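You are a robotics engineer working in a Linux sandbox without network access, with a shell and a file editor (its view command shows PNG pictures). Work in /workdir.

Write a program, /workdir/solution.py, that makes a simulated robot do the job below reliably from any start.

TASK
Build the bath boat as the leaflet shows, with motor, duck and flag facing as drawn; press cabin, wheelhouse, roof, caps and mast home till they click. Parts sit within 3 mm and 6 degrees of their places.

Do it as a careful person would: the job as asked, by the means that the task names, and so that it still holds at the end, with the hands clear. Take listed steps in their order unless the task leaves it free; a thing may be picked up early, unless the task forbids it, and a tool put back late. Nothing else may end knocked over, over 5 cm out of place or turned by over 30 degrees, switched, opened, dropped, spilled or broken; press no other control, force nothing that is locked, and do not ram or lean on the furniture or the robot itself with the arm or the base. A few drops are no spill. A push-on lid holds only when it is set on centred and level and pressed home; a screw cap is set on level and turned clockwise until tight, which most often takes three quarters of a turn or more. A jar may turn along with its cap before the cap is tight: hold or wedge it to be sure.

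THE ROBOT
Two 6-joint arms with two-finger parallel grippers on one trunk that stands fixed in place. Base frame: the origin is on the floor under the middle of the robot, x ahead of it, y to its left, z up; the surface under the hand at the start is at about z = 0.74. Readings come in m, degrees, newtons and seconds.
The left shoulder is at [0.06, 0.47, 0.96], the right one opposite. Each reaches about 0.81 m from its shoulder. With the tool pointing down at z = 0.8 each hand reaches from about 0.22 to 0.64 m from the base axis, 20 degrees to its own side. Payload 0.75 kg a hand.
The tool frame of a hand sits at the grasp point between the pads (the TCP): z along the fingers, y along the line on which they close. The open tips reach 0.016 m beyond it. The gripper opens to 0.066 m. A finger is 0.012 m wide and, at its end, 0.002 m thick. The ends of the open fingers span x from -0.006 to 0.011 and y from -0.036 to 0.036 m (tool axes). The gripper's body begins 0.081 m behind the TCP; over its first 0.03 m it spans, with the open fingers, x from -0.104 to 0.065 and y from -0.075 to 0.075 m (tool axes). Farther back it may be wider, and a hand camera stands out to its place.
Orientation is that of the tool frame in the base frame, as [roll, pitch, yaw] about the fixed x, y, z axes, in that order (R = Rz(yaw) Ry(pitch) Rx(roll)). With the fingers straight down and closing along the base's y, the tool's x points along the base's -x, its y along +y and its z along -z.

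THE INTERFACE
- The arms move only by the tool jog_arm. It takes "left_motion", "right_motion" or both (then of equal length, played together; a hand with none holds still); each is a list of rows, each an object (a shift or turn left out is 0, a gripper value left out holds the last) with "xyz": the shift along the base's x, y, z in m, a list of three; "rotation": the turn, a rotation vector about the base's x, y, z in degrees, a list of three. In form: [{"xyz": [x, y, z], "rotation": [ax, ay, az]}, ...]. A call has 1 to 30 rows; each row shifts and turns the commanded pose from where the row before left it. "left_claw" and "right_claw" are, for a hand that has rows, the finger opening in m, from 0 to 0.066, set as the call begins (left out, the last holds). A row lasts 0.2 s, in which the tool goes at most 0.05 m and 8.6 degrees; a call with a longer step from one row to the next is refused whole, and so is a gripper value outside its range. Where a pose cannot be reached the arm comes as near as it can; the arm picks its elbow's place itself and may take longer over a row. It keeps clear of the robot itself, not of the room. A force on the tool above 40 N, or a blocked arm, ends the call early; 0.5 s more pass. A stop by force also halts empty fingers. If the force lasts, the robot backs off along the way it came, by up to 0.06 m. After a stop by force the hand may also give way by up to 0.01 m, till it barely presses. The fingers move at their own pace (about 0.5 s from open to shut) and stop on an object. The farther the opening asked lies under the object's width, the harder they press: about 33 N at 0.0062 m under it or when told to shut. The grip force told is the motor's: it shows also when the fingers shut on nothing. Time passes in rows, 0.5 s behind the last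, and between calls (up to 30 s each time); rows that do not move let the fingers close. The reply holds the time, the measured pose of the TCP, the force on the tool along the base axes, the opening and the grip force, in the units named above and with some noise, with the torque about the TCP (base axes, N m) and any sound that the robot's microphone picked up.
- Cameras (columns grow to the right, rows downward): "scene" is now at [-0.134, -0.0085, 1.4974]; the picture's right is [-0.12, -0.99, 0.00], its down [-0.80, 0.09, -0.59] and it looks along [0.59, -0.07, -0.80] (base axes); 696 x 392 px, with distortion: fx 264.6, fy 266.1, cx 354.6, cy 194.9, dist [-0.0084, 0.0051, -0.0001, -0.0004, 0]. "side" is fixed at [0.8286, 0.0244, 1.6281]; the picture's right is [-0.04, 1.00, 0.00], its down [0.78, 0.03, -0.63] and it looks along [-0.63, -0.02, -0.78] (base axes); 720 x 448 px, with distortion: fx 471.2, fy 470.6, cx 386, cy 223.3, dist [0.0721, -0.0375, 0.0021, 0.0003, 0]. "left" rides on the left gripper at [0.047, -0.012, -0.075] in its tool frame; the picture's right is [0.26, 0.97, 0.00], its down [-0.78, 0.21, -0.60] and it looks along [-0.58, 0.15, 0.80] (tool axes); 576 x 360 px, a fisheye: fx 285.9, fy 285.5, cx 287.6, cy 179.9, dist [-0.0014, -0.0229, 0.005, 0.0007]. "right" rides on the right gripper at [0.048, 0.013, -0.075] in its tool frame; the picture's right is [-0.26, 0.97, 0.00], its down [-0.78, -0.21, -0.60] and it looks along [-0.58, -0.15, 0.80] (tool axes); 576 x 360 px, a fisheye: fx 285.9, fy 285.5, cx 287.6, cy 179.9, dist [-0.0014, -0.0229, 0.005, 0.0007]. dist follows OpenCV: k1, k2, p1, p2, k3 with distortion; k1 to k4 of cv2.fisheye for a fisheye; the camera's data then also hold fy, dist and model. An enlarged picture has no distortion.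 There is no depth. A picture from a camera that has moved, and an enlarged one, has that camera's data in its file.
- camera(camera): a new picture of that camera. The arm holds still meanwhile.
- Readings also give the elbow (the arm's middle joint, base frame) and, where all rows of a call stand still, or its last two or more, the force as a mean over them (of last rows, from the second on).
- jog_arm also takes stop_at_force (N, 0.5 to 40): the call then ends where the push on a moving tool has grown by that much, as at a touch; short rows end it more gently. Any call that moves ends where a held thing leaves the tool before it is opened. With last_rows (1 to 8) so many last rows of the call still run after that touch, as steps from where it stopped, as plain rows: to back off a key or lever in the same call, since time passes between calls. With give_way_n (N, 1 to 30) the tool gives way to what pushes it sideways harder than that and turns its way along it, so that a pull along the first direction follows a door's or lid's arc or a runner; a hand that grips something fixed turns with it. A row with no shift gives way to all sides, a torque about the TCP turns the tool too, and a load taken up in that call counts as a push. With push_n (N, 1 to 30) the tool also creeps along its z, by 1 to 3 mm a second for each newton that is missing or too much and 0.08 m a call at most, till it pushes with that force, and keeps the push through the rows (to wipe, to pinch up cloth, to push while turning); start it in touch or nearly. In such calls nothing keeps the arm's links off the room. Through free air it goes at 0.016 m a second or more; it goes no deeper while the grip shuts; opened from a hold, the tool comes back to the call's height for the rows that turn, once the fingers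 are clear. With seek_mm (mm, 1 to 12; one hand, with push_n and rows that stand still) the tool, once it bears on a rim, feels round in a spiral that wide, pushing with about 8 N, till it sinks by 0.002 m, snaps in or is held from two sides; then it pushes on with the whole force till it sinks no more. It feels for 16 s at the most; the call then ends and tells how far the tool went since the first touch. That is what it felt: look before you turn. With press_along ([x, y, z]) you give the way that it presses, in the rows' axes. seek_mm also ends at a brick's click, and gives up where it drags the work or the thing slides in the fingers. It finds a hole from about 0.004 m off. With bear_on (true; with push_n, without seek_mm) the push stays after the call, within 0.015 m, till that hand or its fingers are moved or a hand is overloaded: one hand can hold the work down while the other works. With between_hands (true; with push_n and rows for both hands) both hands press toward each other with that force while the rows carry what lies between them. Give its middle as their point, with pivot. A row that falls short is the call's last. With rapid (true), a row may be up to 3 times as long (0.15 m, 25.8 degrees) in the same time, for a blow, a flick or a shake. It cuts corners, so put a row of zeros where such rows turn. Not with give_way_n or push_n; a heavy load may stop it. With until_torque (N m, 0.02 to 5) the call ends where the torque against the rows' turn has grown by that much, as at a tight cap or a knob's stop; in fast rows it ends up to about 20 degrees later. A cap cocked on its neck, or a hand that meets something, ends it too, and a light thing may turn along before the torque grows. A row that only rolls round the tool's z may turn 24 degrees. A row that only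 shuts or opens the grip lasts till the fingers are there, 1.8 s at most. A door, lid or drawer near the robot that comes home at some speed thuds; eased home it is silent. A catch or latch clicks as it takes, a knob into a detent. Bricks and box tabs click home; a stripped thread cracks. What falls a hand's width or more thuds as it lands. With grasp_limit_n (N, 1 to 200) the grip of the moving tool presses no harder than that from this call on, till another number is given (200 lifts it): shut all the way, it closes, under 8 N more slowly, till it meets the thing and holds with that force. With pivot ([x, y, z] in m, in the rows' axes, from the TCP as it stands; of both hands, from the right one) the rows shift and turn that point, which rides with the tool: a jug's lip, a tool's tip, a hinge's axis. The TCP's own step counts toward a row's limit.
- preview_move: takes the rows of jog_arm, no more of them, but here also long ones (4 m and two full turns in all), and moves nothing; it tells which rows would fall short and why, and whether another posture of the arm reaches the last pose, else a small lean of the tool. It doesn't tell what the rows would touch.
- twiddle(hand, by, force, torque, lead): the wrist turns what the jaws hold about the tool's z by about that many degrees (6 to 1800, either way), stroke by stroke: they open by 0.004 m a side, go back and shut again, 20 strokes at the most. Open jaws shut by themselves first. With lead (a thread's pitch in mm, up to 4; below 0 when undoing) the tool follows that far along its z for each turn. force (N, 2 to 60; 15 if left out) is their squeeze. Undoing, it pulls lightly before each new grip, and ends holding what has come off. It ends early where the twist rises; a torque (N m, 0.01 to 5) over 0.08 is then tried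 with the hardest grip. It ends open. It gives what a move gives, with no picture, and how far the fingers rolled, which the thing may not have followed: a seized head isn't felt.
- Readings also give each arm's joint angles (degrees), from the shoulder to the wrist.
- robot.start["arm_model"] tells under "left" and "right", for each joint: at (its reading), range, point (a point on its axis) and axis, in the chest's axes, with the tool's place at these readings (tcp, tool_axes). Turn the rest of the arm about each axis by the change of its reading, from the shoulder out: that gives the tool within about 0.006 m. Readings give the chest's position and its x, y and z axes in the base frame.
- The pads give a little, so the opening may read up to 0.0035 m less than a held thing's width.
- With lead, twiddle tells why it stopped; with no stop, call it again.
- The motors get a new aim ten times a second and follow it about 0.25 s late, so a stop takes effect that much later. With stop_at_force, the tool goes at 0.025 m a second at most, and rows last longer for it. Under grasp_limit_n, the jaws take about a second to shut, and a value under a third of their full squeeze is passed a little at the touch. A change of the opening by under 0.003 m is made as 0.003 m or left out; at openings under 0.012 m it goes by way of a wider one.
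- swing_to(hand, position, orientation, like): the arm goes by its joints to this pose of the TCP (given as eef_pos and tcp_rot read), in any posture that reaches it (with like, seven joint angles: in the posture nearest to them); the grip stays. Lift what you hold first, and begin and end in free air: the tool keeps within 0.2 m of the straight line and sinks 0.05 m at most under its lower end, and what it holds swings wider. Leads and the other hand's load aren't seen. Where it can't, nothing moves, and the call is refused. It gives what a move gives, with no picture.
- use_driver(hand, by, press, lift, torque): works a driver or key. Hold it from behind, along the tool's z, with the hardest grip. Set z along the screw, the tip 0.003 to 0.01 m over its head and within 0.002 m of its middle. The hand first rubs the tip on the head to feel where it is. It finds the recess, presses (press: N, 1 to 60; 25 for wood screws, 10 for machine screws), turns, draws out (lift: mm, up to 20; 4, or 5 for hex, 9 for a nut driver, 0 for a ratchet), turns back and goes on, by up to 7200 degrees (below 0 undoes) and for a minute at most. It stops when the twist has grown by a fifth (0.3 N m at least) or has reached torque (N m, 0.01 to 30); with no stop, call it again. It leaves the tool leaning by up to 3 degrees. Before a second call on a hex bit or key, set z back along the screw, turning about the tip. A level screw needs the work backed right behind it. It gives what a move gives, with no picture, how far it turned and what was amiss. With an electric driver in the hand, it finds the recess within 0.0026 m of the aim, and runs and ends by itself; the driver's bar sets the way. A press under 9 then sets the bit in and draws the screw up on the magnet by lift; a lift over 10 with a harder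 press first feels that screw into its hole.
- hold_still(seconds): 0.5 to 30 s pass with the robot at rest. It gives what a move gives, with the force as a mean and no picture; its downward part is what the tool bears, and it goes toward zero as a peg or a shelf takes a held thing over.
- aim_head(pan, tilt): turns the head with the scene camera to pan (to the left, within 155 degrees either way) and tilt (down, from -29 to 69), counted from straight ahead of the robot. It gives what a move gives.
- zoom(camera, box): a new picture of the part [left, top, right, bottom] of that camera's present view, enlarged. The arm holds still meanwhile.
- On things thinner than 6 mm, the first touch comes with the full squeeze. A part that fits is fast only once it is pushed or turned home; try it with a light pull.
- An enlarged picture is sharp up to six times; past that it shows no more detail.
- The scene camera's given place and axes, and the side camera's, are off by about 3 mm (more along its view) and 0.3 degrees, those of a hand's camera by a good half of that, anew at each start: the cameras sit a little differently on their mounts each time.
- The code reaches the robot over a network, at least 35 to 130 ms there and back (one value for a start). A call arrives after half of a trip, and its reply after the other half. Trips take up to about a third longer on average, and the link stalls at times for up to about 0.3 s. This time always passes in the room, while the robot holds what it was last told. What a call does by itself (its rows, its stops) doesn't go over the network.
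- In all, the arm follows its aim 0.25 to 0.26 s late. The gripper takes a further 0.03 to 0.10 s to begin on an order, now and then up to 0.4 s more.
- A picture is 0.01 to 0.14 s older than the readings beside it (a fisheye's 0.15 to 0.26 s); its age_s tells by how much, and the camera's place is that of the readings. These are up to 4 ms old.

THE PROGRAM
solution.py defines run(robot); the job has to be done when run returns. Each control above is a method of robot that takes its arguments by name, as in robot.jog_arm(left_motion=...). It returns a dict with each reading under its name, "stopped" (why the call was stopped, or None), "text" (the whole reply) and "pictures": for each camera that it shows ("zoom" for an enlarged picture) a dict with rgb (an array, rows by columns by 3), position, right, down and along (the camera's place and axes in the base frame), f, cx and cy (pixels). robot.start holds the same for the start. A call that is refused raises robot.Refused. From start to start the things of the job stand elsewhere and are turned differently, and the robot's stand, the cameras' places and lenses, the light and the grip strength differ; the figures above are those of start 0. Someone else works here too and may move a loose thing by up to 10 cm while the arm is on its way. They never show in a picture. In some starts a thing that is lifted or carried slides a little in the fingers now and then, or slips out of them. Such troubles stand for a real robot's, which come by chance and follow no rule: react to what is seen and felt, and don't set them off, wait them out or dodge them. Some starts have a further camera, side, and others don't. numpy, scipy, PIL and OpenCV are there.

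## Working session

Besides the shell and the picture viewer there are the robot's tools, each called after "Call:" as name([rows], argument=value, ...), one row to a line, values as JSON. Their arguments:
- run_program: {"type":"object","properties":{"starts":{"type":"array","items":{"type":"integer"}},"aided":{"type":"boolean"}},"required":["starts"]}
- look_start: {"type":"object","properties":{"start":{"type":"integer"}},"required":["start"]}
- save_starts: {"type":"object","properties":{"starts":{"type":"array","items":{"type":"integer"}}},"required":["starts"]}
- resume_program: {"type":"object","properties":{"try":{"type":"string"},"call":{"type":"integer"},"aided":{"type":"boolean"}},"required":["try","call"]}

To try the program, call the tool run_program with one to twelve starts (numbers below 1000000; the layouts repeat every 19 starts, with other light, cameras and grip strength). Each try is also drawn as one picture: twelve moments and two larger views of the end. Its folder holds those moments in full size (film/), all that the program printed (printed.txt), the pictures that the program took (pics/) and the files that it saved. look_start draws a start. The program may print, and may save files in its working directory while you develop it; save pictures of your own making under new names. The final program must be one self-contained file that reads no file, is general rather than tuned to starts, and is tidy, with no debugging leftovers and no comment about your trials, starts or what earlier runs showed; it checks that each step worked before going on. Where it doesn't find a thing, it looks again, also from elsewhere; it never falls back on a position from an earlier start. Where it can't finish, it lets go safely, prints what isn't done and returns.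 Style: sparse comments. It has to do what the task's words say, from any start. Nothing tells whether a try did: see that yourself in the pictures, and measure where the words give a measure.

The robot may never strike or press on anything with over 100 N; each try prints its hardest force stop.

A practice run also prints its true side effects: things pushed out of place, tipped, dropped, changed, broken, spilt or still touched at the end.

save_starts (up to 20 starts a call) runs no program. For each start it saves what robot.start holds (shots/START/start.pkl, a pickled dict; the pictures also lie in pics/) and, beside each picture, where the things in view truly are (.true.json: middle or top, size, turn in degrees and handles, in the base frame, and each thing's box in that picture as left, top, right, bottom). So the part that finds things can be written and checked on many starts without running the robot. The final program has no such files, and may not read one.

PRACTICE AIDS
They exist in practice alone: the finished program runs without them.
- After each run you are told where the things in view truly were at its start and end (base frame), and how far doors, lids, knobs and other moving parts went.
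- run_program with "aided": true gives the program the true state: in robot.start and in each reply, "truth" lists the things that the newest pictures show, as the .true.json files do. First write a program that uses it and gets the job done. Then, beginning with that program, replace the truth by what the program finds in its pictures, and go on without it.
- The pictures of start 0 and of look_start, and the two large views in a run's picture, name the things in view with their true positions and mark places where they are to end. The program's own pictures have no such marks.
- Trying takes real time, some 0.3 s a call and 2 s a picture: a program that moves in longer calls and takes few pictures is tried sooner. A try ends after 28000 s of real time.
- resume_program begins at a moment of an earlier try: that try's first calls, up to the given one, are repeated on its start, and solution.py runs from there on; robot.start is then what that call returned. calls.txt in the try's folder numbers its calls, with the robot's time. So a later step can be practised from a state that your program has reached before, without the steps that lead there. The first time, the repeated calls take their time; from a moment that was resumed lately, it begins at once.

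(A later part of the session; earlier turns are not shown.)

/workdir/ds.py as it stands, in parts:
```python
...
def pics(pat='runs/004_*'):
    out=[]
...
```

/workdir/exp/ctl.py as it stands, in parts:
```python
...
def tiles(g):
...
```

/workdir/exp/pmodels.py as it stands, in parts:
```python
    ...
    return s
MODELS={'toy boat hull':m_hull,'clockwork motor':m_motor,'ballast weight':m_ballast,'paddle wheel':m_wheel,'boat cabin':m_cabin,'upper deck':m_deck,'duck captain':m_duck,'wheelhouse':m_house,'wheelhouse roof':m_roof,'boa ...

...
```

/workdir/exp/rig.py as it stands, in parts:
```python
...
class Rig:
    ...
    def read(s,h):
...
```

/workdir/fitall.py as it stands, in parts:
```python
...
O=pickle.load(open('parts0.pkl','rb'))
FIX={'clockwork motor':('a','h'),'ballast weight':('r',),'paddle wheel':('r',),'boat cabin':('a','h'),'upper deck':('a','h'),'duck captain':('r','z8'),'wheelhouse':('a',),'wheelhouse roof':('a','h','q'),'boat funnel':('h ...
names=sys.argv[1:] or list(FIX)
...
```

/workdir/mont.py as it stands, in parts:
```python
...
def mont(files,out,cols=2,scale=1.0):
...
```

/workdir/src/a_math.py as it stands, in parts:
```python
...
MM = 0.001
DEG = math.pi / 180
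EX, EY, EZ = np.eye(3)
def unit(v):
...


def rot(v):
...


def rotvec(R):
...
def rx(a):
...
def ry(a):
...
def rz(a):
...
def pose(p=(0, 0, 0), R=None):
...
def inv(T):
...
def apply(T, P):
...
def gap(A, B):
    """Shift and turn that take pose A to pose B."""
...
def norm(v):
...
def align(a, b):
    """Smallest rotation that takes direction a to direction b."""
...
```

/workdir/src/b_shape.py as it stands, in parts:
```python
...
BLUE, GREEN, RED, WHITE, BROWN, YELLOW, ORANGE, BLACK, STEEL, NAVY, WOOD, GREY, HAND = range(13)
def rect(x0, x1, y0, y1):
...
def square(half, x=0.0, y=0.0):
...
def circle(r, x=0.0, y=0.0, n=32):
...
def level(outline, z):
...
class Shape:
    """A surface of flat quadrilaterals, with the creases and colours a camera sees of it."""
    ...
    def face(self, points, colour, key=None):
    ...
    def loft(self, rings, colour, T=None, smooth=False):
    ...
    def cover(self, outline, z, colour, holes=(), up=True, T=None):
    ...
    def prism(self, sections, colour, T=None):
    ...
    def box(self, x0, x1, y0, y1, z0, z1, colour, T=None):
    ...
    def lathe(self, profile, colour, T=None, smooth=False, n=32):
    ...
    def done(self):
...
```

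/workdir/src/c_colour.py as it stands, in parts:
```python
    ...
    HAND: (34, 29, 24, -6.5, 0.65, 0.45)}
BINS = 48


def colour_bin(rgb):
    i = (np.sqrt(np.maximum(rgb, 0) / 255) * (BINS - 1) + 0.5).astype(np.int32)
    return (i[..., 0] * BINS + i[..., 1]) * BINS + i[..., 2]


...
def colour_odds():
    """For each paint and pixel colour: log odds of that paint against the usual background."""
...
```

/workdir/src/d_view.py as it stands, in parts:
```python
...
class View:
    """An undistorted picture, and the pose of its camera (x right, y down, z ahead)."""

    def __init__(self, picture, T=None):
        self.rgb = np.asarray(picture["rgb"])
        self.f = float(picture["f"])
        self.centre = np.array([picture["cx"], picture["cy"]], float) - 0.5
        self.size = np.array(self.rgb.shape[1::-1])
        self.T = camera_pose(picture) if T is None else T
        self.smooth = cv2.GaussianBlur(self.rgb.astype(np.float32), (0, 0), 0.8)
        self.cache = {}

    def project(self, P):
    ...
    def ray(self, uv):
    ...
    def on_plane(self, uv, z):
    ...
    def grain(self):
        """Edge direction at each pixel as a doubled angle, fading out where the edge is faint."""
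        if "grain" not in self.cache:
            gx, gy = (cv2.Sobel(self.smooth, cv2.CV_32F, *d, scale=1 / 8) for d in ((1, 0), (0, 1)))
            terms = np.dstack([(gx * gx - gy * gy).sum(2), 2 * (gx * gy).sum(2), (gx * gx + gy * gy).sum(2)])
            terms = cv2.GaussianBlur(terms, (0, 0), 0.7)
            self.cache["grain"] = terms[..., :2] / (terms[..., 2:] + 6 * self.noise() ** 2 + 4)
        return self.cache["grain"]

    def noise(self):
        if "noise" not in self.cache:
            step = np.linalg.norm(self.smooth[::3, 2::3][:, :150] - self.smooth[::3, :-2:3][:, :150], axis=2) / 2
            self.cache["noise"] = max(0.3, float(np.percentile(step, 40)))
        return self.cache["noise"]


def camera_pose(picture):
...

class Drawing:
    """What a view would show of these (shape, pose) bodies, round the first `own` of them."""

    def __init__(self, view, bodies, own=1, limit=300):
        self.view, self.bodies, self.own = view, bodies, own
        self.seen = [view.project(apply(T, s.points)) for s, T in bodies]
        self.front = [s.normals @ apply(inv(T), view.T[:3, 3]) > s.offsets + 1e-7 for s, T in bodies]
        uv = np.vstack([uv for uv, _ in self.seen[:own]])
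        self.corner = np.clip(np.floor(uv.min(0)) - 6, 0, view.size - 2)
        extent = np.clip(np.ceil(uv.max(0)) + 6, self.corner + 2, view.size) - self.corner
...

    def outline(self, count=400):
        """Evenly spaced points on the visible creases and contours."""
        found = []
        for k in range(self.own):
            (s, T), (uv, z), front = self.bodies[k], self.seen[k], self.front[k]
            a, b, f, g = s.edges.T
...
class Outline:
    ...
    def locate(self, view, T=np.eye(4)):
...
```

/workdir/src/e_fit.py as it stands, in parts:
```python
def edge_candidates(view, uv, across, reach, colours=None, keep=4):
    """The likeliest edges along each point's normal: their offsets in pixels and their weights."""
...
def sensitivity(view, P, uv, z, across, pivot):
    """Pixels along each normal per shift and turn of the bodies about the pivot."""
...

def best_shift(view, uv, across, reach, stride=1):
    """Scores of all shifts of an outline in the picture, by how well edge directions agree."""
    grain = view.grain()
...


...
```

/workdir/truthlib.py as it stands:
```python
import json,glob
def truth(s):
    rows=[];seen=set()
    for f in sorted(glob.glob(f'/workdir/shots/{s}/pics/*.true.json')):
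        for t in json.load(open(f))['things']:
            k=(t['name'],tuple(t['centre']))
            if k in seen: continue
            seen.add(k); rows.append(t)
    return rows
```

View /tmp/b.png

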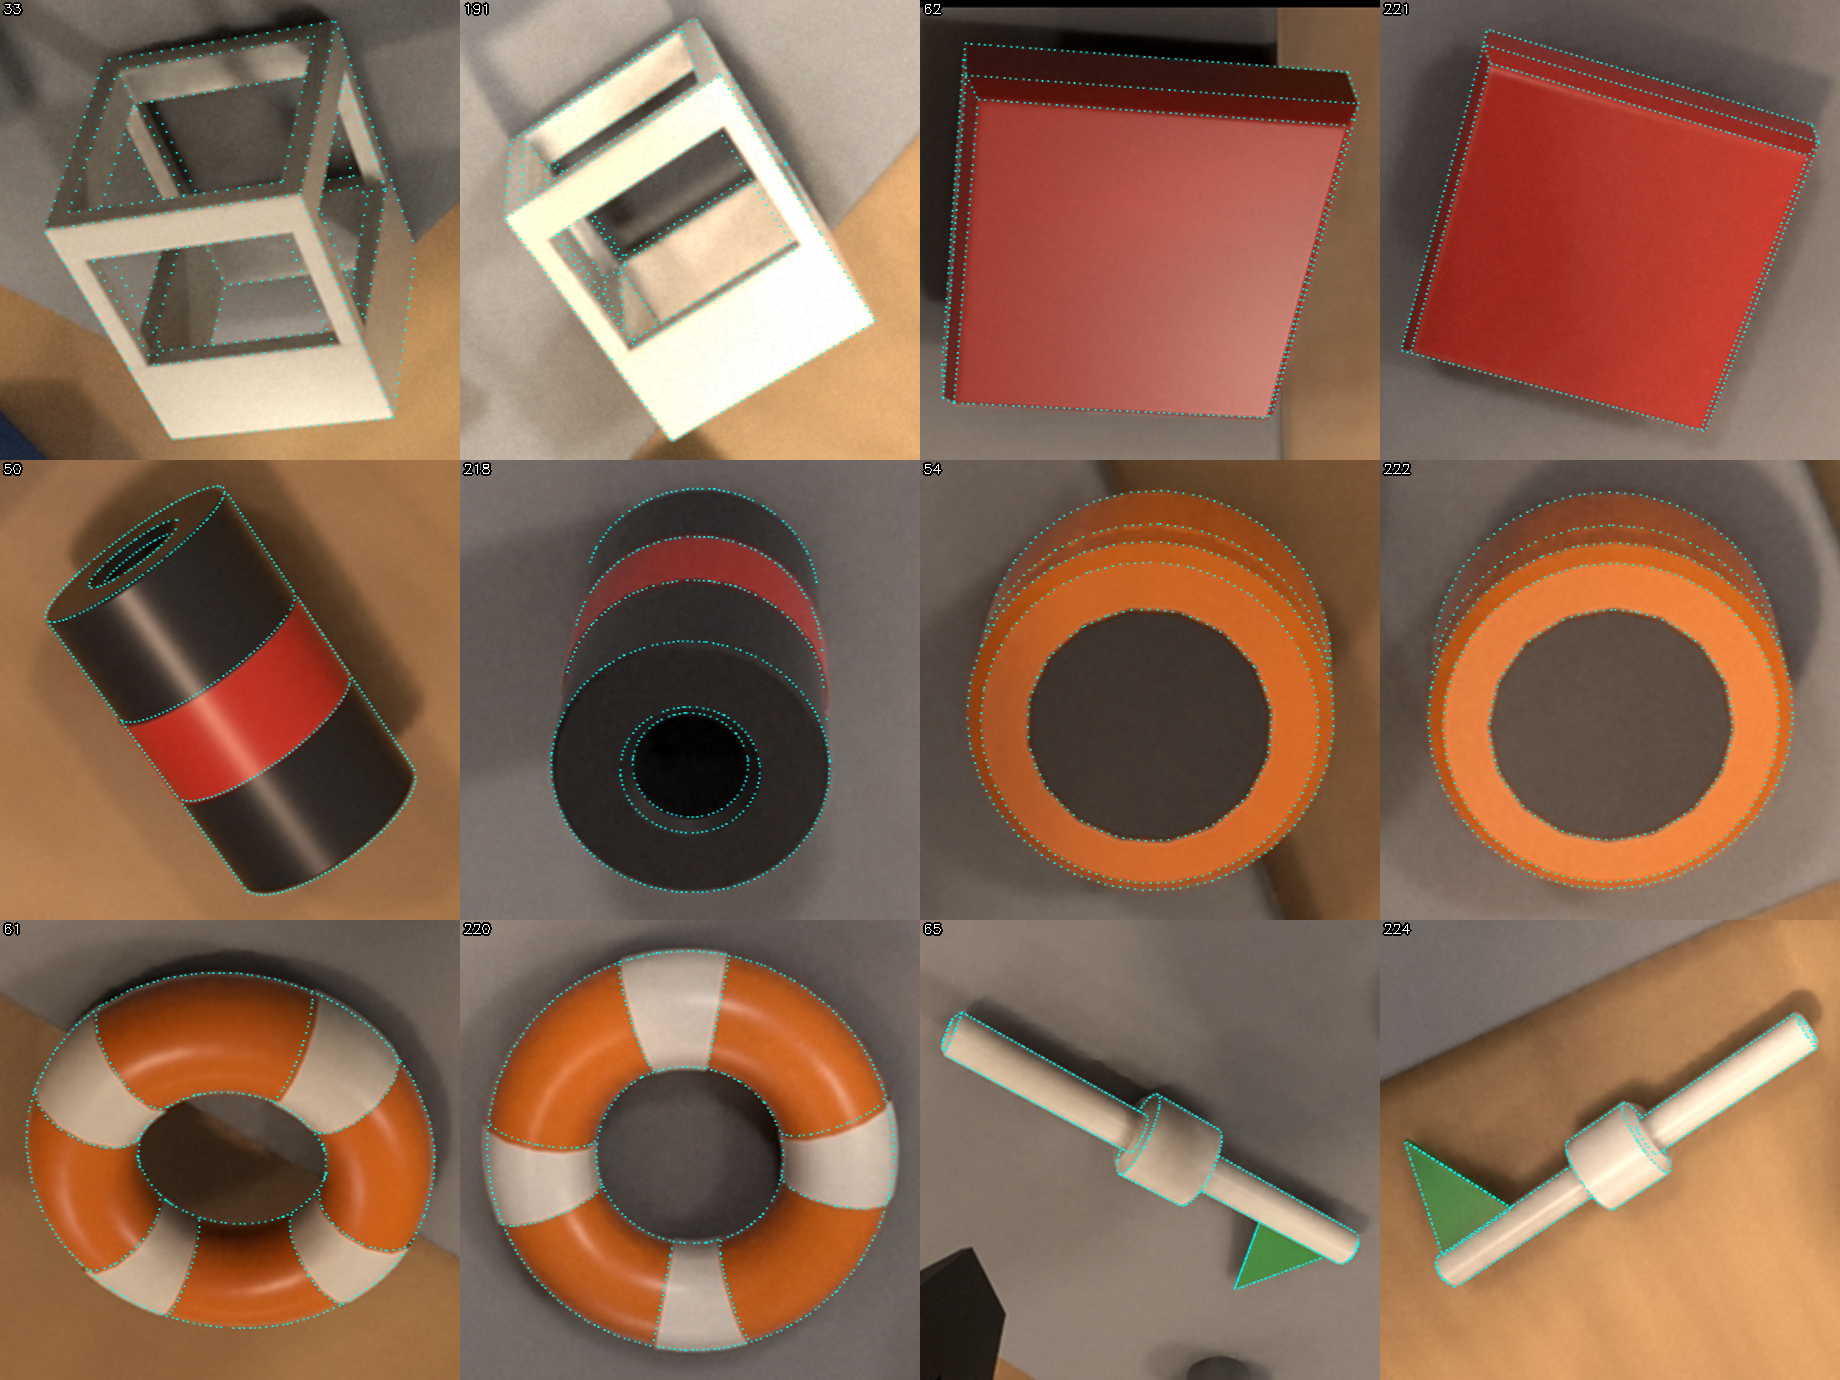

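View /tmp/a.png

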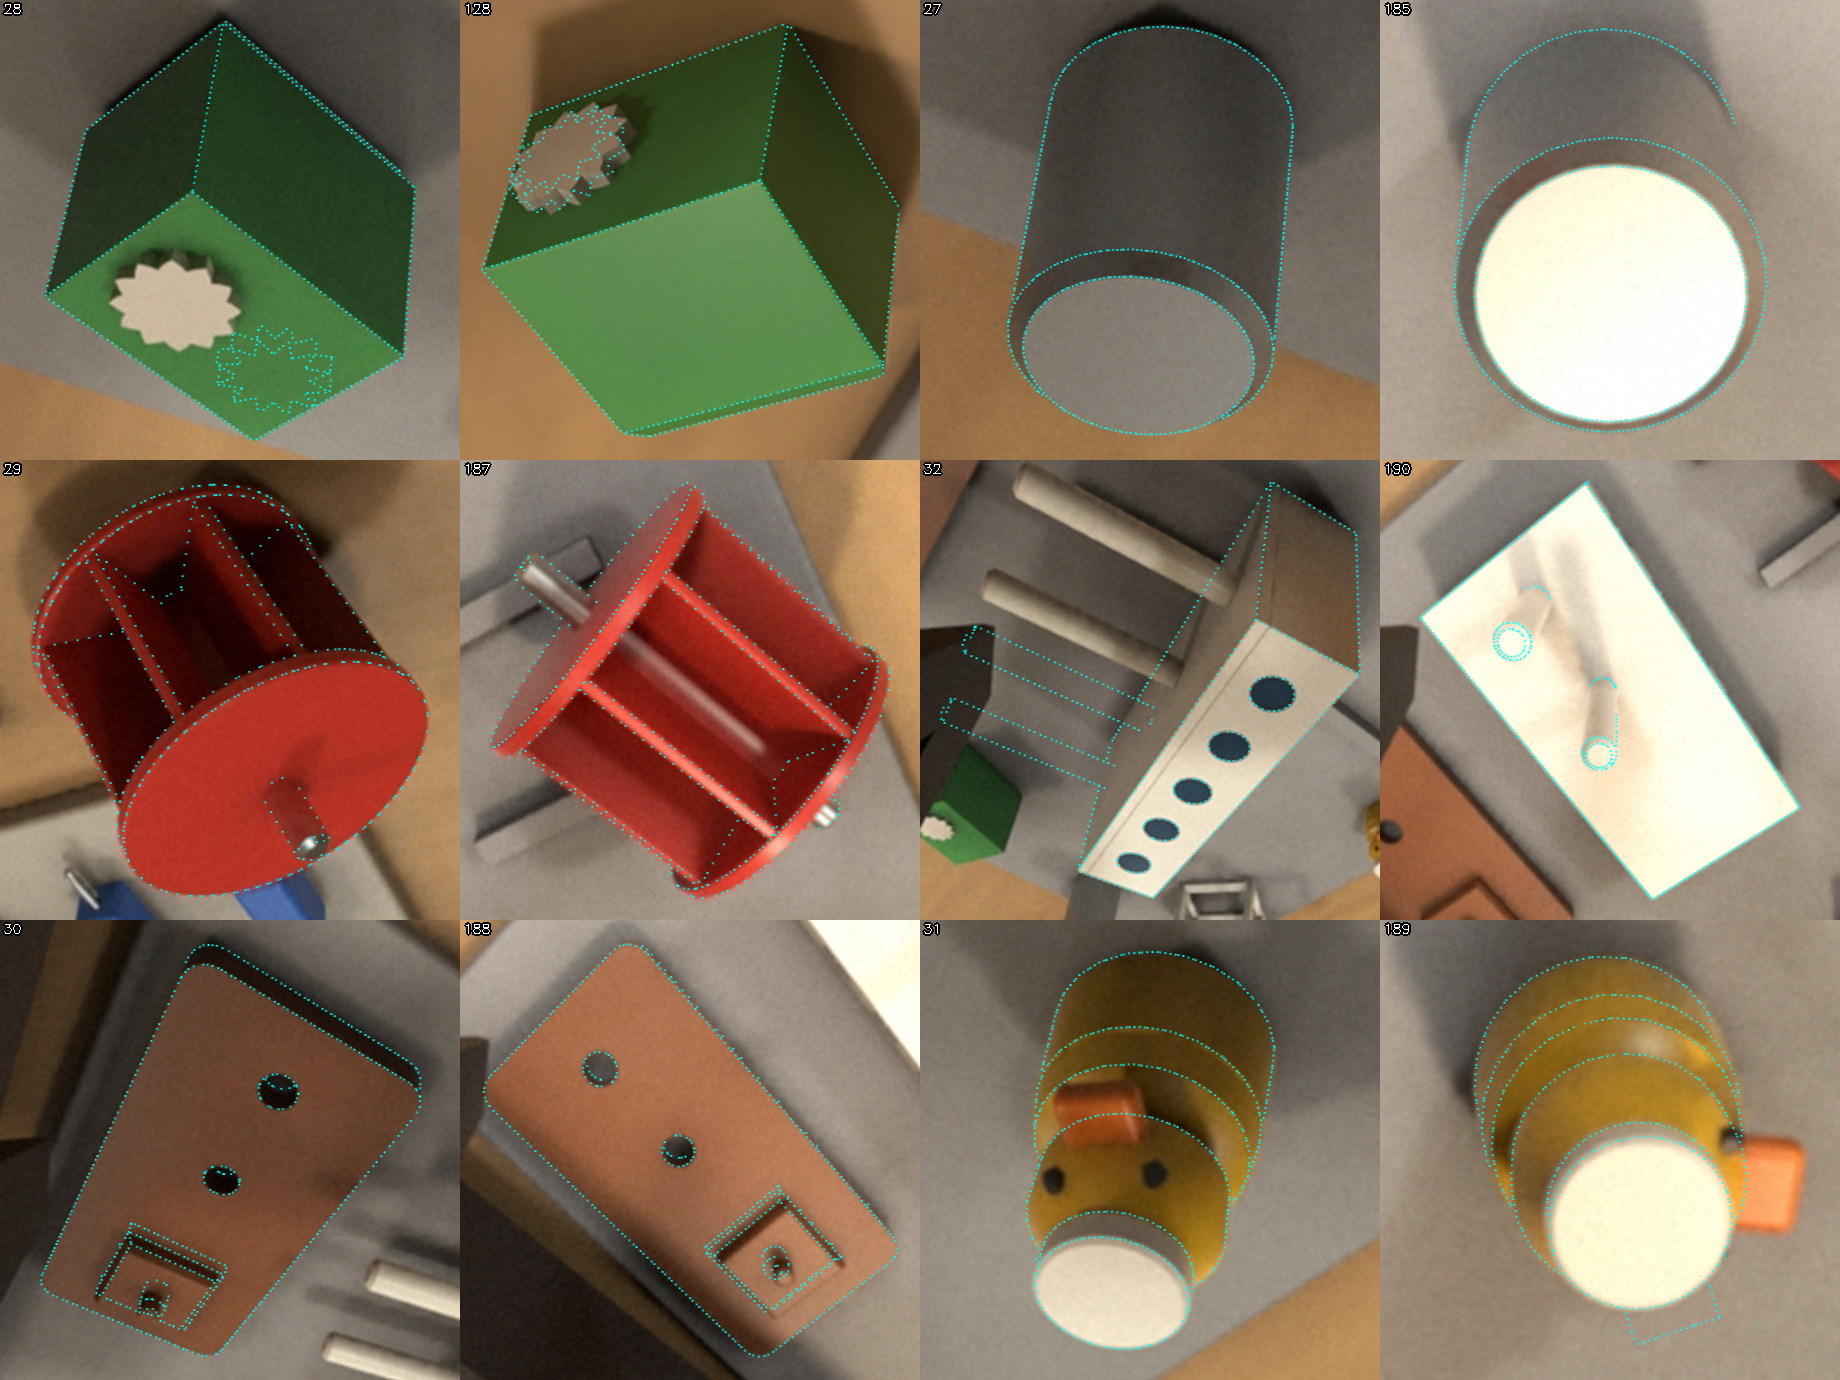

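```bash
cd /workdir; export OMP_NUM_THREADS=1 OPENBLAS_NUM_THREADS=1; cat > src/c_parts.py <<'E'


# ---------------------------------------------------------------- the kit

def hull_shape():
    half = [(-80, -42), (55.4, -42), (85.5, -35), (110.5, -19)]
    outline = np.array(half + [(125.4, 0)] + [(x, -y) for x, y in half[::-1]])
    pockets = [rect(-47.1, -13.1, -13, 13), circle(12, 18.2)]
    s = Shape().loft([level(outline, 0), level(outline, 30)], BLUE)
    s.cover(outline, 30, BLUE, pockets).cover(outline, 0, BLUE, up=False)
    for pocket in pockets:
        s.loft([level(pocket, 30), level(pocket, 14)], BLUE).cover(pocket, 14, BLUE)
    for x, y in itertools.product((-56.9, 40.9), (-21.7, 21.7)):
        s.prism([(square(2.95, x, y), 30), (square(2.95, x, y), 34.2), (square(1.5, x, y), 37.3)], BLUE)
    s.lathe([(7.7, 30), (7.7, 45.9), (4.4, 45.9), (4.4, 30), (0, 30)], BLUE, pose([90.6, 0, 0]))
    for y in ((-32.1, -26.2), (26.2, 32.1)):
        s.box(-125.7, -80, *y, 12.8, 31.1, BLUE)
        for foot, tip in (((-125.7, -116.2), (-125.7, -119)), ((-108.9, -99.5), (-106.1, -99.5))):
            s.prism([(rect(*foot, *y), 31.1), (rect(*foot, *y), 40.1), (rect(*tip, *y), 45.3)], BLUE)
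    rail = outline + 0.55 * unit(outline - np.c_[np.minimum(outline[:, 0], 70), np.zeros(9)])
    rail[[0, -1], 0] += 1.5
    for a, b in zip(rail, rail[1:]):
        s.lathe([(1.2, 0), (1.2, norm(b - a))], WHITE, pose([*a, 22.3], align(EZ, np.r_[b - a, 0])), n=12)
    return s


def motor_shape():
    body = rect(-16, 16, -12, 12)
    gear = circle(1, n=24) * np.where(np.arange(24) % 2, 5.0, 6.5)[:, None] - [7.8, 0]
    s = Shape().prism([(rect(-14.5, 14.5, -10.5, 10.5), 0), (body, 3), (body, 30)], GREEN)
    return s.loft([level(gear, 30), level(gear, 32.3), level(0 * gear - [7.8, 0], 32.3)], WHITE)


def ballast_shape():
    return Shape().lathe([(0, 0), (9.5, 0), (11, 1.5), (11, 28.6), (9.5, 30.1), (0, 30.1)], STEEL)


def wheel_shape():
    s = Shape().lathe([(5.5, -19), (5.5, 19)], RED, n=16)
    for T in (None, pose(R=rx(math.pi))):
        s.lathe([(0, 19.1), (27, 19.1), (27, 22), (0, 22)], RED, T, n=40)
        s.lathe([(3, 22), (3, 34.5), (2.4, 35), (0, 35)], STEEL, T, n=16)
    for k in range(8):
        s.box(4, 26, -1, 1, -19.1, 19.1, RED, pose(R=rz(k * 45 * DEG)))
    return s


def cabin_shape():
    outer, inner = rect(-55, 55, -28, 28), rect(-52.3, 52.3, -25.3, 25.3)
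    s = Shape().loft([level(inner, 23), level(inner, 0), level(outer, 0), level(outer, 26)], WHITE)
    s.cover(outer, 26, WHITE).cover(inner, 23, WHITE, up=False)
    for x in (-40, -10):
        s.lathe([(3.9, 26), (3.9, 78), (2.8, 79.2), (0, 79.2)], WHITE, pose([x, 0, 0]), n=20)
    for x, side in itertools.product(range(-40, 41, 20), (1, -1)):
        s.lathe([(5, 0), (0, 0)], NAVY, pose([x, side * 28.2, 13], rx(-side * 90 * DEG)), n=16)
    return s


def deck_shape():
    corners = np.repeat([[52, 23], [-52, 23], [-52, -23], [52, -23]], 5, 0)
    a = (np.arange(20) // 5 + np.arange(20) % 5 / 4) * 90 * DEG
    outline = corners + 6 * np.c_[np.cos(a), np.sin(a)]
    holes = [circle(4.5, x, n=20) for x in (-40, -10)]
    s = Shape().loft([level(outline, 0), level(outline, 8)], BROWN, smooth=True)
    s.cover(outline, 8, BROWN, holes).cover(outline, 0, BROWN, holes, up=False)
    for hole in holes:
        s.loft([level(hole, 8), level(hole, 0)], BROWN)
    s.prism([(square(14, 30.7), 8), (square(14, 30.7), 11.7), (square(12.3, 30.7), 13.5)], BROWN)
    return s.lathe([(3, 13.5), (3, 20.8), (1.7, 22), (0, 22)], BROWN, pose([30.7, 0, 0]), n=16)


def duck_shape():
    s = Shape().lathe([(0, 9), (3.4, 9), (3.4, 1), (4.4, 0), (8.3, 0), (8.3, 1)], YELLOW, n=24)
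    s.lathe([(8.3, 1), (8.3, 8.5), (7.9, 12), (5.5, 14.6), (4, 15)], YELLOW, smooth=True, n=24)
    s.lathe([(4, 14.5), (6.6, 16.5), (7.1, 19), (6.6, 21.6), (4.2, 24.4)], YELLOW, smooth=True, n=24)
    s.lathe([(0, 24.4), (5.3, 24.4), (5.3, 27), (0, 27)], WHITE, n=24)
    for y in (-3.6, 3.6):
        s.lathe([(0, -1), (0.8, -0.5), (0.8, 0.5), (0, 1)], BLACK, pose([5.7, y, 21.2]), smooth=True, n=8)
    return s.box(5, 11.5, -2.8, 2.8, 17.2, 19.3, ORANGE)


def wheelhouse_shape():
    s = Shape()
    for low, high in ((0, 16), (36.2, 42)):
        s.loft([level(square(a), z) for a, z in ((14.4, low), (17, low), (17, high), (14.4, high), (14.4, low))], WHITE)
    for k in range(4):
        s.box(13.1, 17, 13.1, 17, 16, 36.2, WHITE, pose(R=rz(k * 90 * DEG)))
    return s


def roof_shape():
    s = Shape().prism([(square(20), 6.4), (square(20), 13.8), (square(18.8), 15)], RED)
    return s.prism([(square(12.5), 0), (square(14), 2), (square(14), 6.4)], RED)


def funnel_shape():
    profile = [(5.5, 0), (11, 0), (11, 12.8), (11, 23.2), (11, 36), (5.5, 36), (4.6, 35), (4.6, 1), (5.5, 0)]
    return Shape().lathe(profile, lambda k, _: RED if k == 2 else BLACK)


def cap_shape():
    profile = [(0, 9.5), (4.2, 9.5), (4.2, 1), (5.2, 0), (12, 0), (12, 11.9), (11, 13), (8, 13), (0, 13)]
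    return Shape().lathe(profile, lambda k, _: BLACK if k == 7 else ORANGE)


def ring_shape():
    profile = [(13 + 4.85 * math.cos(a), 5 + 4.85 * math.sin(a)) for a in np.arange(17) * 22.5 * DEG]
    return Shape().lathe(profile, lambda _, i: WHITE if i % 9 < 3 else ORANGE, smooth=True, n=36)


def mast_shape():
    flag = np.array([[-3.6, 70.4], [-3.6, 90], [-28.1, 80]])
    s = Shape().lathe([(0, 0), (2.6, 0), (3.9, 1.2), (3.9, 38), (8.5, 38), (8.5, 52), (3.9, 52),
                       (3.9, 91.4), (3.3, 92), (0, 92)], WHITE, n=20)
    return s.prism([(flag, -0.3), (flag, 0.3)], GREEN, pose(R=rx(90 * DEG)))


def board_shape():
    return Shape().box(-135, 135, -125, 125, 0, 8, GREY)


def leaflet_shape():
    return Shape().box(0, 3, -210, 210, 0, 297, WHITE, pose([0, 0, 1.5], ry(30 * DEG)))


def finger_shape(side):
    sections = [(-81, -12, 30, 6, 27), (-61, -22, 31, 6, 28), (-56, -24, 32.5, 6, 28), (-51, -23, 28.5, 6, 28),
                (-46, -22, 23.5, 6, 28), (-41, -21.2, 20.2, 5.5, 27), (16, -1.2, 8.85, 0, 1.55)]
    return Shape().prism([(rect(a, b, *sorted((side * c, side * d))), z) for z, a, b, c, d in sections], HAND)


def slab(profile, y0, y1):
    """A block of the hand, from its outline in the tool's x and z."""
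    outline = np.array(profile, float)
    outline = outline[ConvexHull(outline).vertices]
    return Shape().prism([(outline, -y1), (outline, -y0)], HAND, pose(R=rx(90 * DEG))).done()


FINGERS = {side: finger_shape(side).done() for side in (1, -1)}
HOUSING = [slab([(-27, -81), (40, -81), (46, -108), (-32, -108)], -77, 77),
           slab([(-36, -108), (24, -108), (30, -210), (-30, -210)], -30, 30),
           slab([(-102, -97), (-112, -121), (-72, -143), (-33, -136), (-33, -120)], -24, 24)]
LENS = {side: slab([(57, -68), (67, -84), (48, -100), (38, -84)], -13 * side - 14, -13 * side + 14) for side in (1, -1)}
STAND = Shape().box(-240, 178, -605, 605, 600, 835, HAND).done()


def tipped(lean, side=0):
    """The direction, in a part's own axes, that points down when it lies so."""
    return rz(side * DEG) @ np.array([math.sin(lean * DEG), 0, -math.cos(lean * DEG)])


def about(point, R):
    return pose(np.multiply(point, MM), R) @ pose(np.multiply(point, -MM))


class Grip:
    """Where the fingertips pinch a part, along which line, and how wide it is there."""

    def __init__(self, point, axis, width, builds=True, cost=0.0):
        self.point, self.axis, self.width = np.multiply(point, MM), np.array(axis, float), width * MM
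        self.builds, self.cost = builds, cost


def all_round(z, width, **more):
    return [Grip([0, 0, z], rz(a * DEG) @ EY, width, **more) for a in range(0, 180, 15)]


def both_ways(z, along_x, along_y, **more):
    return [Grip([0, 0, z], EX, along_x, **more), Grip([0, 0, z], EY, along_y, **more)]


class Kind:
    """rests: how it can lie, best way first. folds: turns about z in which it looks the same, and in which it fits.

    twins: turns after which it looks nearly the same."""

    def __init__(self, name, shape, paint, grips=(), rests=((0, 0),), folds=(1, 1), flips=False, twins=()):
        self.name, self.shape, self.paint, self.grips = name, shape.done(), paint, grips
        self.rests = [tipped(*rest) for rest in rests]
        self.folds, self.round, self.twins = folds[0], folds[0] > 8, twins
        self.fits = [pose(R=rz(2 * math.pi * k / folds[1])) for k in range(folds[1])]
        if flips:
            self.fits += [S @ about(self.shape.middle / MM, rx(math.pi)) for S in self.fits]


def spins(*degrees):
    return [pose(R=rz(a * DEG)) for a in degrees]


SIDES = [(90, a) for a in range(0, 360, 90)]
HULL = Kind("hull", hull_shape(), BLUE,
            [Grip([-3.4, 0, 21], EX, 19.3)] + [Grip([18.2, y, 21], EY, 30, cost=1.0) for y in (-27, 27)])
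MOTOR = Kind("motor", motor_shape(), GREEN, both_ways(21.5, 32, 24) + both_ways(16, 32, 24, builds=False),
             [(0, 0), *SIDES, (180, 0)],
             twins=[about([0, 0, 15], ry(a * 90 * DEG) @ rz(b * math.pi)) for a in range(4) for b in (0, 1)][1:])
BALLAST = Kind("ballast", ballast_shape(), STEEL,
               all_round(21.5, 22) + all_round(8.5, 22) + all_round(15, 22, builds=False),
               [(0, 0), (90, 0)], (24, 24), True)
WHEEL = Kind("paddle wheel", wheel_shape(), RED,
             [Grip(rz(a * DEG) @ [17, 0, 0], EZ, 44) for a in range(0, 360, 15)]
             + all_round(29, 6, builds=False) + all_round(-29, 6, builds=False),
             [(90, 0), (90, 22), (26, 0), (26, 22)], (8, 24), True, spins(15, 30))
CABIN = Kind("cabin", cabin_shape(), WHITE,
             [Grip([0, 0, 14], EY, 56)] + [Grip([-25, 0, z], EX, 37.8, builds=False) for z in (40, 52)],
             [(0, 0), (90, 90), (90, 270)], twins=spins(180))
DECK = Kind("deck", deck_shape(), BROWN, [Grip([x, 0, 5], EY, 58, cost=abs(x) / 20) for x in (0, -20, 20)],
            twins=spins(180))
DUCK = Kind("duck", duck_shape(), YELLOW, all_round(6, 16.6) + all_round(9, 16.6, builds=False),
            [(0, 0)] + [(97, a) for a in range(60, 301, 60)], twins=spins(*range(30, 360, 30)))
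WHEELHOUSE = Kind("wheelhouse", wheelhouse_shape(), WHITE, both_ways(10, 34, 34), [(0, 0), (90, 0), (180, 0)], (4, 4),
                  twins=[about([0, 0, 21], rx(math.pi))])
ROOF = Kind("roof", roof_shape(), RED, both_ways(10.5, 40, 40), [(0, 0), (90, 0), (180, 0)], (4, 4))
FUNNEL = Kind("funnel", funnel_shape(), BLACK, all_round(22, 22) + all_round(14, 22), [(0, 0), (90, 0)], (24, 24), True)
CAP = Kind("cap", cap_shape(), ORANGE, all_round(6, 24), [(0, 0), (90, 0), (180, 0)], (24, 24))
RING = Kind("life ring", ring_shape(), ORANGE, all_round(5, 35.7), [(0, 0)], (4, 24), True, spins(30, 60))
MAST = Kind("mast", mast_shape(), WHITE, all_round(45, 17), [(90, a) for a in (80, 110, 250, 280)],
            twins=spins(*range(40, 360, 40)))
BOARD = Kind("board", board_shape(), GREY, folds=(2, 2))
LEAFLET = Kind("leaflet", leaflet_shape(), WHITE)
E
python - <<'E'
s=open('src/d_view.py').read()
s=s.replace('''    def __init__(self, picture, T=None):
        self.rgb = np.asarray(picture["rgb"])
        self.f = float(picture["f"])
        self.centre = np.array([picture["cx"], picture["cy"]], float) - 0.5
        self.size = np.array(self.rgb.shape[1::-1])
        self.T = camera_pose(picture) if T is None else T
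        self.smooth = cv2.GaussianBlur(self.rgb.astype(np.float32), (0, 0), 0.8)
        self.cache = {}
''','''    def __init__(self, picture, T=None, gain=None):
        self.rgb = np.asarray(picture["rgb"])
        self.f = float(picture["f"])
        self.centre = np.array([picture["cx"], picture["cy"]], float) - 0.5
        self.size = np.array(self.rgb.shape[1::-1])
        self.T = camera_pose(picture) if T is None else T
        self.gain = gain or exposure_gain(self.rgb)
        self.smooth = cv2.GaussianBlur(self.rgb.astype(np.float32), (0, 0), 0.8) * self.gain
        self.cache = {}

    def reduced(self, k):
        k = max(1, int(k))
        if k > 1 and k not in self.cache:
            w, h = self.size // k
            cx, cy = (self.centre + 0.5) / k
            rgb = cv2.resize(self.rgb[:h * k, :w * k], (w, h), interpolation=cv2.INTER_AREA)
            self.cache[k] = View(dict(rgb=rgb, f=self.f / k, cx=cx, cy=cy), self.T, self.gain)
        view = self.cache.get(k, self)
        view.T = self.T
        return view

    def bins(self):
        if "bins" not in self.cache:
            self.cache["bins"] = colour_bin(self.smooth)
        return self.cache["bins"]
''')
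s=s.replace('''class Drawing:
''','''def stitched(tiles):
    """One picture from enlargements of the same camera's view."""
    f = np.mean([t["f"] for t in tiles])
    spans = [(np.array([[0, 0], t["rgb"].shape[1::-1]]) - [t["cx"], t["cy"]]) * f / t["f"] for t in tiles]
    corner = np.floor(np.min(spans, (0, 1)))
    rgb = np.zeros((*np.ceil(np.max(spans, (0, 1)) - corner).astype(int)[::-1], 3), np.uint8)
    for tile, span in zip(tiles, spans):
        (x0, y0), (x1, y1) = np.round(span - corner).astype(int)
        k = tile["f"] / f
        start = (corner + [x0, y0] + 0.5) * k + [tile["cx"], tile["cy"]] - 0.5
        rgb[y0:y1, x0:x1] = cv2.warpAffine(tile["rgb"], np.c_[np.eye(2) * k, start], (x1 - x0, y1 - y0), None,
                                           cv2.INTER_CUBIC | cv2.WARP_INVERSE_MAP, cv2.BORDER_REPLICATE)
    return dict(tiles[0], rgb=rgb, f=f, cx=-corner[0], cy=-corner[1])


class Drawing:
''')
s=s.replace('''    def outline(self, count=400):''','''    def inside(self, count):
        """Evenly spread pixels of the own bodies, and their paints."""
        body = self.body[self.face]
        y, x = np.nonzero((body >= 0) & (body < self.own))
        pick = (np.arange(min(count, len(x))) * (0.618034 if len(x) > count else 1 / max(1, len(x))) % 1 * len(x)).astype(int)
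        uv = np.c_[x[pick], y[pick]] / self.scale + self.corner
        return np.minimum(np.round(uv).astype(int), self.view.size - 1), self.colour[self.face[y[pick], x[pick]]]

    def outline(self, count=400):''')
open('src/d_view.py','w').write(s)
s=open('src/c_colour.py').read()
s=s.replace('''def colour_bin(rgb):
    i = (np.sqrt(np.maximum(rgb, 0) / 255)''','''def exposure_gain(rgb):
    r, g, b = rgb[::7, ::7].reshape(-1, 3).T + 1.0
    wood = (r > 1.1 * g) & (r < 1.6 * g) & (g > 1.3 * b) & (g < 1.9 * b) & (g > 70)
    return float(np.clip(130 / np.percentile(g[wood], 70), 0.55, 1.4)) if wood.mean() > 0.1 else 1.0


def colour_bin(rgb):
    i = (np.sqrt(np.clip(rgb, 0, 255) / 255)''')
open('src/c_colour.py','w').write(s)
E
cat > src/e_fit.py.new <<'E'
E
rm src/e_fit.py.new; cp src/e_fit.py exp/e_fit_old.py; python - <<'E'
s=open('src/e_fit.py').read()
i=s.index('def best_shift')
s=s[:i]+'''def best_shift(view, bodies, others, reach):
    """The shift in the picture, within reach pixels, at which edges and paints suit these bodies best.

    Returns its score and the bodies turned about the camera to lie there."""
    drawing = Drawing(view, bodies + others, len(bodies), 70)
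    outline = drawing.outline(90)
    if len(outline.P) < 15:
        return -9.0, bodies
    _, uv, _, across = outline.locate(view)
    spots, paints = drawing.inside(70)
    steps = np.arange(-reach, reach + 1)

    def around(image, uv):
        x, y = (np.clip(np.round(uv[:, k, None]).astype(int) + steps, 0, view.size[k] - 1) for k in (0, 1))
        return image.take(y[:, :, None] * view.size[0] + x[:, None, :])

    doubled = (across[:, 0] - 1j * across[:, 1]) ** 2
    score = np.einsum("nyx,n->yx", around(view.grain(), uv), doubled.astype(np.complex64)).real / len(uv)
    score += PAINT_WEIGHT * colour_odds().take(around(view.bins(), spots) + paints[:, None, None] * BINS ** 3).mean(0)
    y, x = np.unravel_index(score.argmax(), score.shape)
    M = about(view.T[:3, 3] / MM, align(view.ray(uv.mean(0)), view.ray(uv.mean(0) + steps[[x, y]])))
    return float(score.max()), [(s, M @ T) for s, T in bodies]


class Fit:
    """Moves a group of bodies, as one, until their outline lies on the picture's edges.

    doubt is how far off they may be: a covariance of three shifts and three turns about the first one's middle."""

    def __init__(self, view, bodies, doubt, others=(), reach=8, guess=None, count=300):
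        self.start, self.others = bodies, list(others)
        self.pivot = middle(*bodies[0])
        self.prior = np.linalg.inv(doubt)
        self.change, self.information = np.zeros(6), np.zeros((6, 6))
        self.edges, self.paint, self.length = 0.0, -4.0, 0
        if guess is not None:
            shape, T = bodies[0]
            self.change = np.r_[middle(shape, guess) - self.pivot, gap(T, guess)[3:]]
        rounds = [(view.reduced(k), 5, count // 2) for k in (8, 4, 4, 2) if reach > 3.5 * k]
        rounds += [(view, r, count) for r in (6, 3)[reach < 5:]]
        if all(self.step(*r) for r in rounds):
            spots, paints = self.drawing.inside(1500)
            self.paint = float(colour_odds()[paints, view.bins()[spots[:, 1], spots[:, 0]]].mean())

    @property
    def score(self):
        return self.edges + PAINT_WEIGHT * self.paint

    @property
    def bodies(self):
        M = pose(self.pivot + self.change[:3], rot(self.change[3:])) @ pose(-self.pivot)
        return [(s, M @ T) for s, T in self.start]

    @property
    def T(self):
        return self.bodies[0][1]

    def step(self, view, reach, count):
        self.drawing = Drawing(view, self.bodies + self.others, len(self.start), 130 if reach > 4 else 260)
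        self.outline = o = self.drawing.outline(count)
        self.length = len(o.P)
        if self.length < 12:
            self.edges = 0.0
            return False
        P, uv, z, across = o.locate(view)
        offset, weight = edge_candidates(view, uv, across, reach, o.colours)
        J = sensitivity(view, P, uv, z, across, self.pivot + self.change[:3])
        trust = np.where(o.alone.all(1), 1.0, 0.5) * min(1.0, 60 / len(P))
        x = np.zeros(6)
        for blur in np.geomspace(reach * 0.55, max(0.6, reach * 0.13), 9):
            near = weight * np.exp(-0.5 * ((offset - (J @ x)[:, None]) / blur) ** 2)
            total = near.sum(1) + 1e-9
            target = (near * offset).sum(1) / total
            w = trust * total / (total + 0.12) / blur ** 2
            self.information = J.T @ (J * w[:, None])
            x = np.linalg.solve(self.information + self.prior, J.T @ (w * target) - self.prior @ self.change)
        self.change = np.r_[self.change[:3] + x[:3], rotvec(rot(x[3:]) @ rot(self.change[3:]))]
        self.J, self.weights, self.residual = J, w, target - J @ x
        matched = (weight * np.exp(-0.5 * ((offset - (J @ x)[:, None]) / 0.9) ** 2)).max(1)
        plain = np.where(o.colours[:, 0] == o.colours[:, 1], 0.5, 1.0) * trust
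        self.edges = float(matched @ plain / plain.sum())
        return True
'''
open('src/e_fit.py','w').write(s)
s=open('src/d_view.py').read()
s=s.replace('''            self.cache["grain"] = terms[..., :2] / (terms[..., 2:] + 6 * self.noise() ** 2 + 4)''','''            self.cache["grain"] = (terms[..., 0] + 1j * terms[..., 1]) / (terms[..., 2] + 6 * self.noise() ** 2 + 4)''')
s=s.replace('''            step = np.linalg.norm(self.smooth[::3, 2::3][:, :150] - self.smooth[::3, :-2:3][:, :150], axis=2) / 2
            self.cache["noise"] = max(0.3, float(np.percentile(step, 40)))''','''            rows = self.smooth[::max(1, self.size[1] // 40)]
            step = np.linalg.norm(rows[:, 2:] - rows[:, :-2], axis=2) / 2
            self.cache["noise"] = max(0.3, float(np.percentile(step, 40)))''')
open('src/d_view.py','w').write(s)
s=open('src/c_colour.py').read()
s=s.replace("BINS = 48\n","BINS = 48\nPAINT_WEIGHT = 0.15\n")
open('src/c_colour.py','w').write(s)
s=open('src/b_shape.py').read()
s+='''

def middle(shape, T):
    return apply(T, shape.middle)
'''
open('src/b_shape.py','w').write(s.replace('self\n\n\n\n','self\n\n\n'))
E
cat > src/f_find.py <<'E'


# ---------------------------------------------------------------- finding things

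TABLE = 0.74


def doubts(shift, rise, tilt, turn):
    return np.diag(np.square([shift * MM, shift * MM, rise * MM, tilt * DEG, tilt * DEG, turn * DEG]))


def likely_places(view, kind, others, allowed, count):
    """Spots on the table where there is much of the kind's paint and edges that nothing known explains."""
    pixel = view.project(view.on_plane(view.size / 2, TABLE))[1] / view.f
    size = np.cbrt(np.prod(kind.shape.high - kind.shape.low) * max(1.0, kind.shape.radius / 0.05))
    small = view.reduced(np.clip(size / pixel / 12, 1, 8))
    grid = np.dstack(np.meshgrid(*(np.arange(n) for n in small.size)))
    places = small.on_plane(grid, TABLE + 0.015)
    covered, lined = np.zeros((2, *grid.shape[:2]), np.uint8)
    for shape, T in others:
        uv = small.project(apply(T, shape.points))[0].clip(-5000, 5000).round().astype(np.int32)
        if shape is BOARD.shape:
            cv2.polylines(lined, list(uv[shape.quads]), True, 1, 3)
        else:
            for quad in uv[shape.quads]:
                cv2.fillConvexPoly(covered, quad, 1)
    free = allowed(places) & (cv2.dilate(covered, np.ones((3, 3))) == 0)
    interest = np.maximum(colour_odds()[kind.paint][small.bins()], -0.3)
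    if kind.shape.radius < 0.1:
        interest += 1.5 * np.abs(small.grain()) * (lined == 0)
    width = size / pixel * small.f / view.f
    interest = cv2.GaussianBlur(np.where(free, interest, -0.3), (0, 0), width * 0.35)
    peaks = np.flatnonzero((interest == cv2.dilate(interest, np.ones((int(width * 0.7) | 1,) * 2))) & (interest > 0))
    return places.reshape(-1, 3)[peaks[np.argsort(-interest.ravel()[peaks])[:count]]]


def lying_poses(kind, place):
    shape = kind.shape
    for down in kind.rests:
        turns = kind.folds if abs(down[2]) > 0.99 else 1
        for yaw in np.arange(0, 359 / turns, 6 if shape.radius > 0.1 else 15):
            R = rz(yaw * DEG) @ align(down, -EZ)
            height = -((shape.convex - shape.middle) @ R[2]).min()
            yield pose([*place[:2], TABLE + 0.004 + height] - R @ shape.middle, R)


def best_twin(view, kind, fit, doubt, others, margin=0.0):
    """The fit, or that of a pose that looks nearly the same if the picture clearly prefers it."""
    rivals = [Fit(view, [(kind.shape, fit.T @ turn)], doubt, others, 6) for turn in kind.twins]
    rival = max(rivals, key=lambda f: f.score, default=fit)
    return rival if rival.score > fit.score + margin else fit


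def fit_near(view, kind, place, others):
    """The best fit of a kind, lying in any way, round a place."""
    shape = kind.shape
    uv, z = view.project(place)
    radius = shape.radius * view.f / z
    others = [(s, T) for s, T in others if s is STAND or s in FINGERS.values()
              or (s is not BOARD.shape and norm(middle(s, T) - place) < s.radius + 1.5 * shape.radius + 0.02)]
    small = view.reduced(radius / (30 if shape.radius > 0.04 else 19))
    guesses = sorted((best_shift(small, [(shape, T)], others, 13) for T in lying_poses(kind, place)), key=lambda g: -g[0])
    doubt = doubts(20, 4, 0.5 if shape.radius > 0.1 else 15, 15)
    fits = [Fit(view, bodies, doubt, others, 4 * view.f / small.f + 4, count=200) for _, bodies in guesses[:5]]
    fit = max(fits, key=lambda f: f.score)
    fit = Fit(view, fit.bodies, doubt, others, 8)
    return best_twin(view, kind, fit, doubt, others)


def find(view, kind, others, allowed, count=5):
    """The best fit of a kind among the allowed places."""
    best = None
    for place in likely_places(view, kind, others, allowed, count):
        fit = fit_near(view, kind, place, others)
        if best is None or fit.score > best.score:
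            best = fit
        if best.score > 9:
            break
    return best
E
cat > dev.py <<'E'
import os,sys,pickle,time,json,glob
from PIL import Image
for _f in sorted(glob.glob('/workdir/src/*.py')): exec(compile(open(_f).read(),_f,'exec'))
from mont import mont
np.set_printoptions(precision=2,suppress=True,linewidth=200)
def overlay(view,outs,size=420,pad=12,box=None,cols=((0,255,255),(255,0,255),(0,255,0),(255,255,0)),r=6):
    uvs=[view.project(o.P)[0] if hasattr(o,'P') else o for o in outs]
    al=np.vstack(uvs)
    if len(al)==0: al=np.array([[0,0],view.size])
    lo,hi=(al.min(0)-pad,al.max(0)+pad) if box is None else (np.array(box[:2]),np.array(box[2:]))
    c=(lo+hi)/2;a=(hi-lo).max()/2;s=size/(2*a)
    im=cv2.warpAffine(view.rgb,np.array([[s,0,-s*(c[0]-a)],[0,s,-s*(c[1]-a)]]),(size,size),flags=cv2.INTER_CUBIC)
    for k,uv in enumerate(uvs):
        for p in (uv-(c-a))*s:
            cv2.circle(im,(int(p[0]*16),int(p[1]*16)),r,cols[k%len(cols)],-1,cv2.LINE_AA,4)
    return im
def label(im,t):
    im=np.ascontiguousarray(im)
    cv2.putText(im,t,(3,13),0,0.45,(0,0,0),3);cv2.putText(im,t,(3,13),0,0.45,(255,255,255),1);return im
KINDS={'toy boat hull':HULL,'clockwork motor':MOTOR,'ballast weight':BALLAST,'paddle wheel':WHEEL,'boat cabin':CABIN,'upper deck':DECK,'duck captain':DUCK,'wheelhouse':WHEELHOUSE,'wheelhouse roof':ROOF,'boat funnel':FUNNEL,'funnel cap':CAP,'toy life ring':RING,'flag mast':MAST,'boat parts board':BOARD,'boat trim board':BOARD}
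E
cat > det1.py <<'E'
from dev import *
from ds import pics
from truthlib import truth
def mosaic(s):
    P=pics(f'runs/00[78]_start{s}')
    return View(stitched([p['p'] for p in P if p['t']=='tile'])) if P else None
if __name__=='__main__':
  for s in map(int,sys.argv[1:]):
    v=mosaic(s)
    if v is None: continue
    tr=truth(s);others=[(STAND,np.eye(4))];ims=[]
    allowed=lambda P:(P[...,0]>0.17)&(P[...,0]<0.68)&(np.abs(P[...,1])<0.62)
    print(s,'gain',round(v.gain,2),v.size)
    for kind in(HULL,BOARD,BOARD,DECK,WHEEL,CABIN,ROOF,MOTOR,RING,CAP,CAP,FUNNEL,FUNNEL,MAST,WHEELHOUSE,DUCK,BALLAST):
        t0=time.time()
        C=[np.array(t['centre']) for t in tr if KINDS[t['name']] is kind]
        fits=[fit_near(v,kind,p,others) for p in likely_places(v,kind,others,allowed,3)]
        f=max(fits,key=lambda f:f.score)
        d=lambda f:min(norm((middle(kind.shape,f.T)-c)[:2]) for c in C)*1000
        print(f'  {kind.name:12}{time.time()-t0:.1f}s',' | '.join(f'{"*" if g is f else ""}{g.edges:.2f} {g.paint:.1f} d{d(g):.0f}' for g in fits))
        others.append((kind.shape,f.T));ims.append(label(overlay(v,[f.outline],200,r=1),f'{kind.name} {f.score:.2f}'))
    mont(ims,f'/tmp/d{s}.png',9)
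E
time python det1.py 0
```

```text
0 gain 0.97 [2652  804]
  hull        0.5s *0.69 2.0 d5
  board       0.4s 0.59 0.7 d605 | *0.65 0.3 d7 | 0.41 -1.3 d280
  board       0.4s 0.59 0.7 d605 | *0.65 0.3 d7 | 0.41 -1.3 d280
  deck        0.5s *0.59 2.4 d5 | 0.12 -0.9 d547 | 0.21 -0.0 d820
  paddle wheel1.0s *0.59 1.8 d10 | 0.10 -0.3 d692 | 0.07 -1.8 d918
  cabin       0.7s *0.15 0.5 d282 | 0.09 0.3 d806 | 0.30 -0.8 d561
  roof        0.3s *0.63 2.5 d5 | 0.12 -0.2 d359 | 0.09 -1.2 d328
  motor       1.3s *0.52 2.3 d5 | 0.11 -1.0 d250 | 0.15 -2.8 d345
  life ring   0.2s 0.11 -0.8 d311 | 0.11 -0.8 d262 | *0.49 1.9 d21
  cap         0.3s 0.59 2.1 d3 | *0.64 2.0 d2 | 0.39 0.4 d184
  cap         0.3s *0.59 2.1 d3 | 0.39 0.4 d184 | 0.29 -1.3 d189
  funnel      0.3s 0.13 0.2 d611 | 0.10 0.5 d637 | *0.62 2.1 d3
  funnel      0.3s 0.13 0.2 d611 | *0.10 0.5 d637 | 0.10 -0.1 d73
  mast        0.9s 0.11 0.9 d263 | *0.36 1.6 d736 | 0.17 0.9 d865
  wheelhouse  0.4s *0.20 0.8 d609 | 0.06 0.6 d640 | 0.11 0.6 d277
  duck        1.3s 0.23 1.8 d709 | 0.19 1.6 d667 | *0.50 1.9 d5
  ballast     0.3s 0.13 1.2 d146 | *0.52 1.4 d7 | 0.21 1.1 d524
real	0m10.607s
user	0m10.135s
sys	0m0.303s
```

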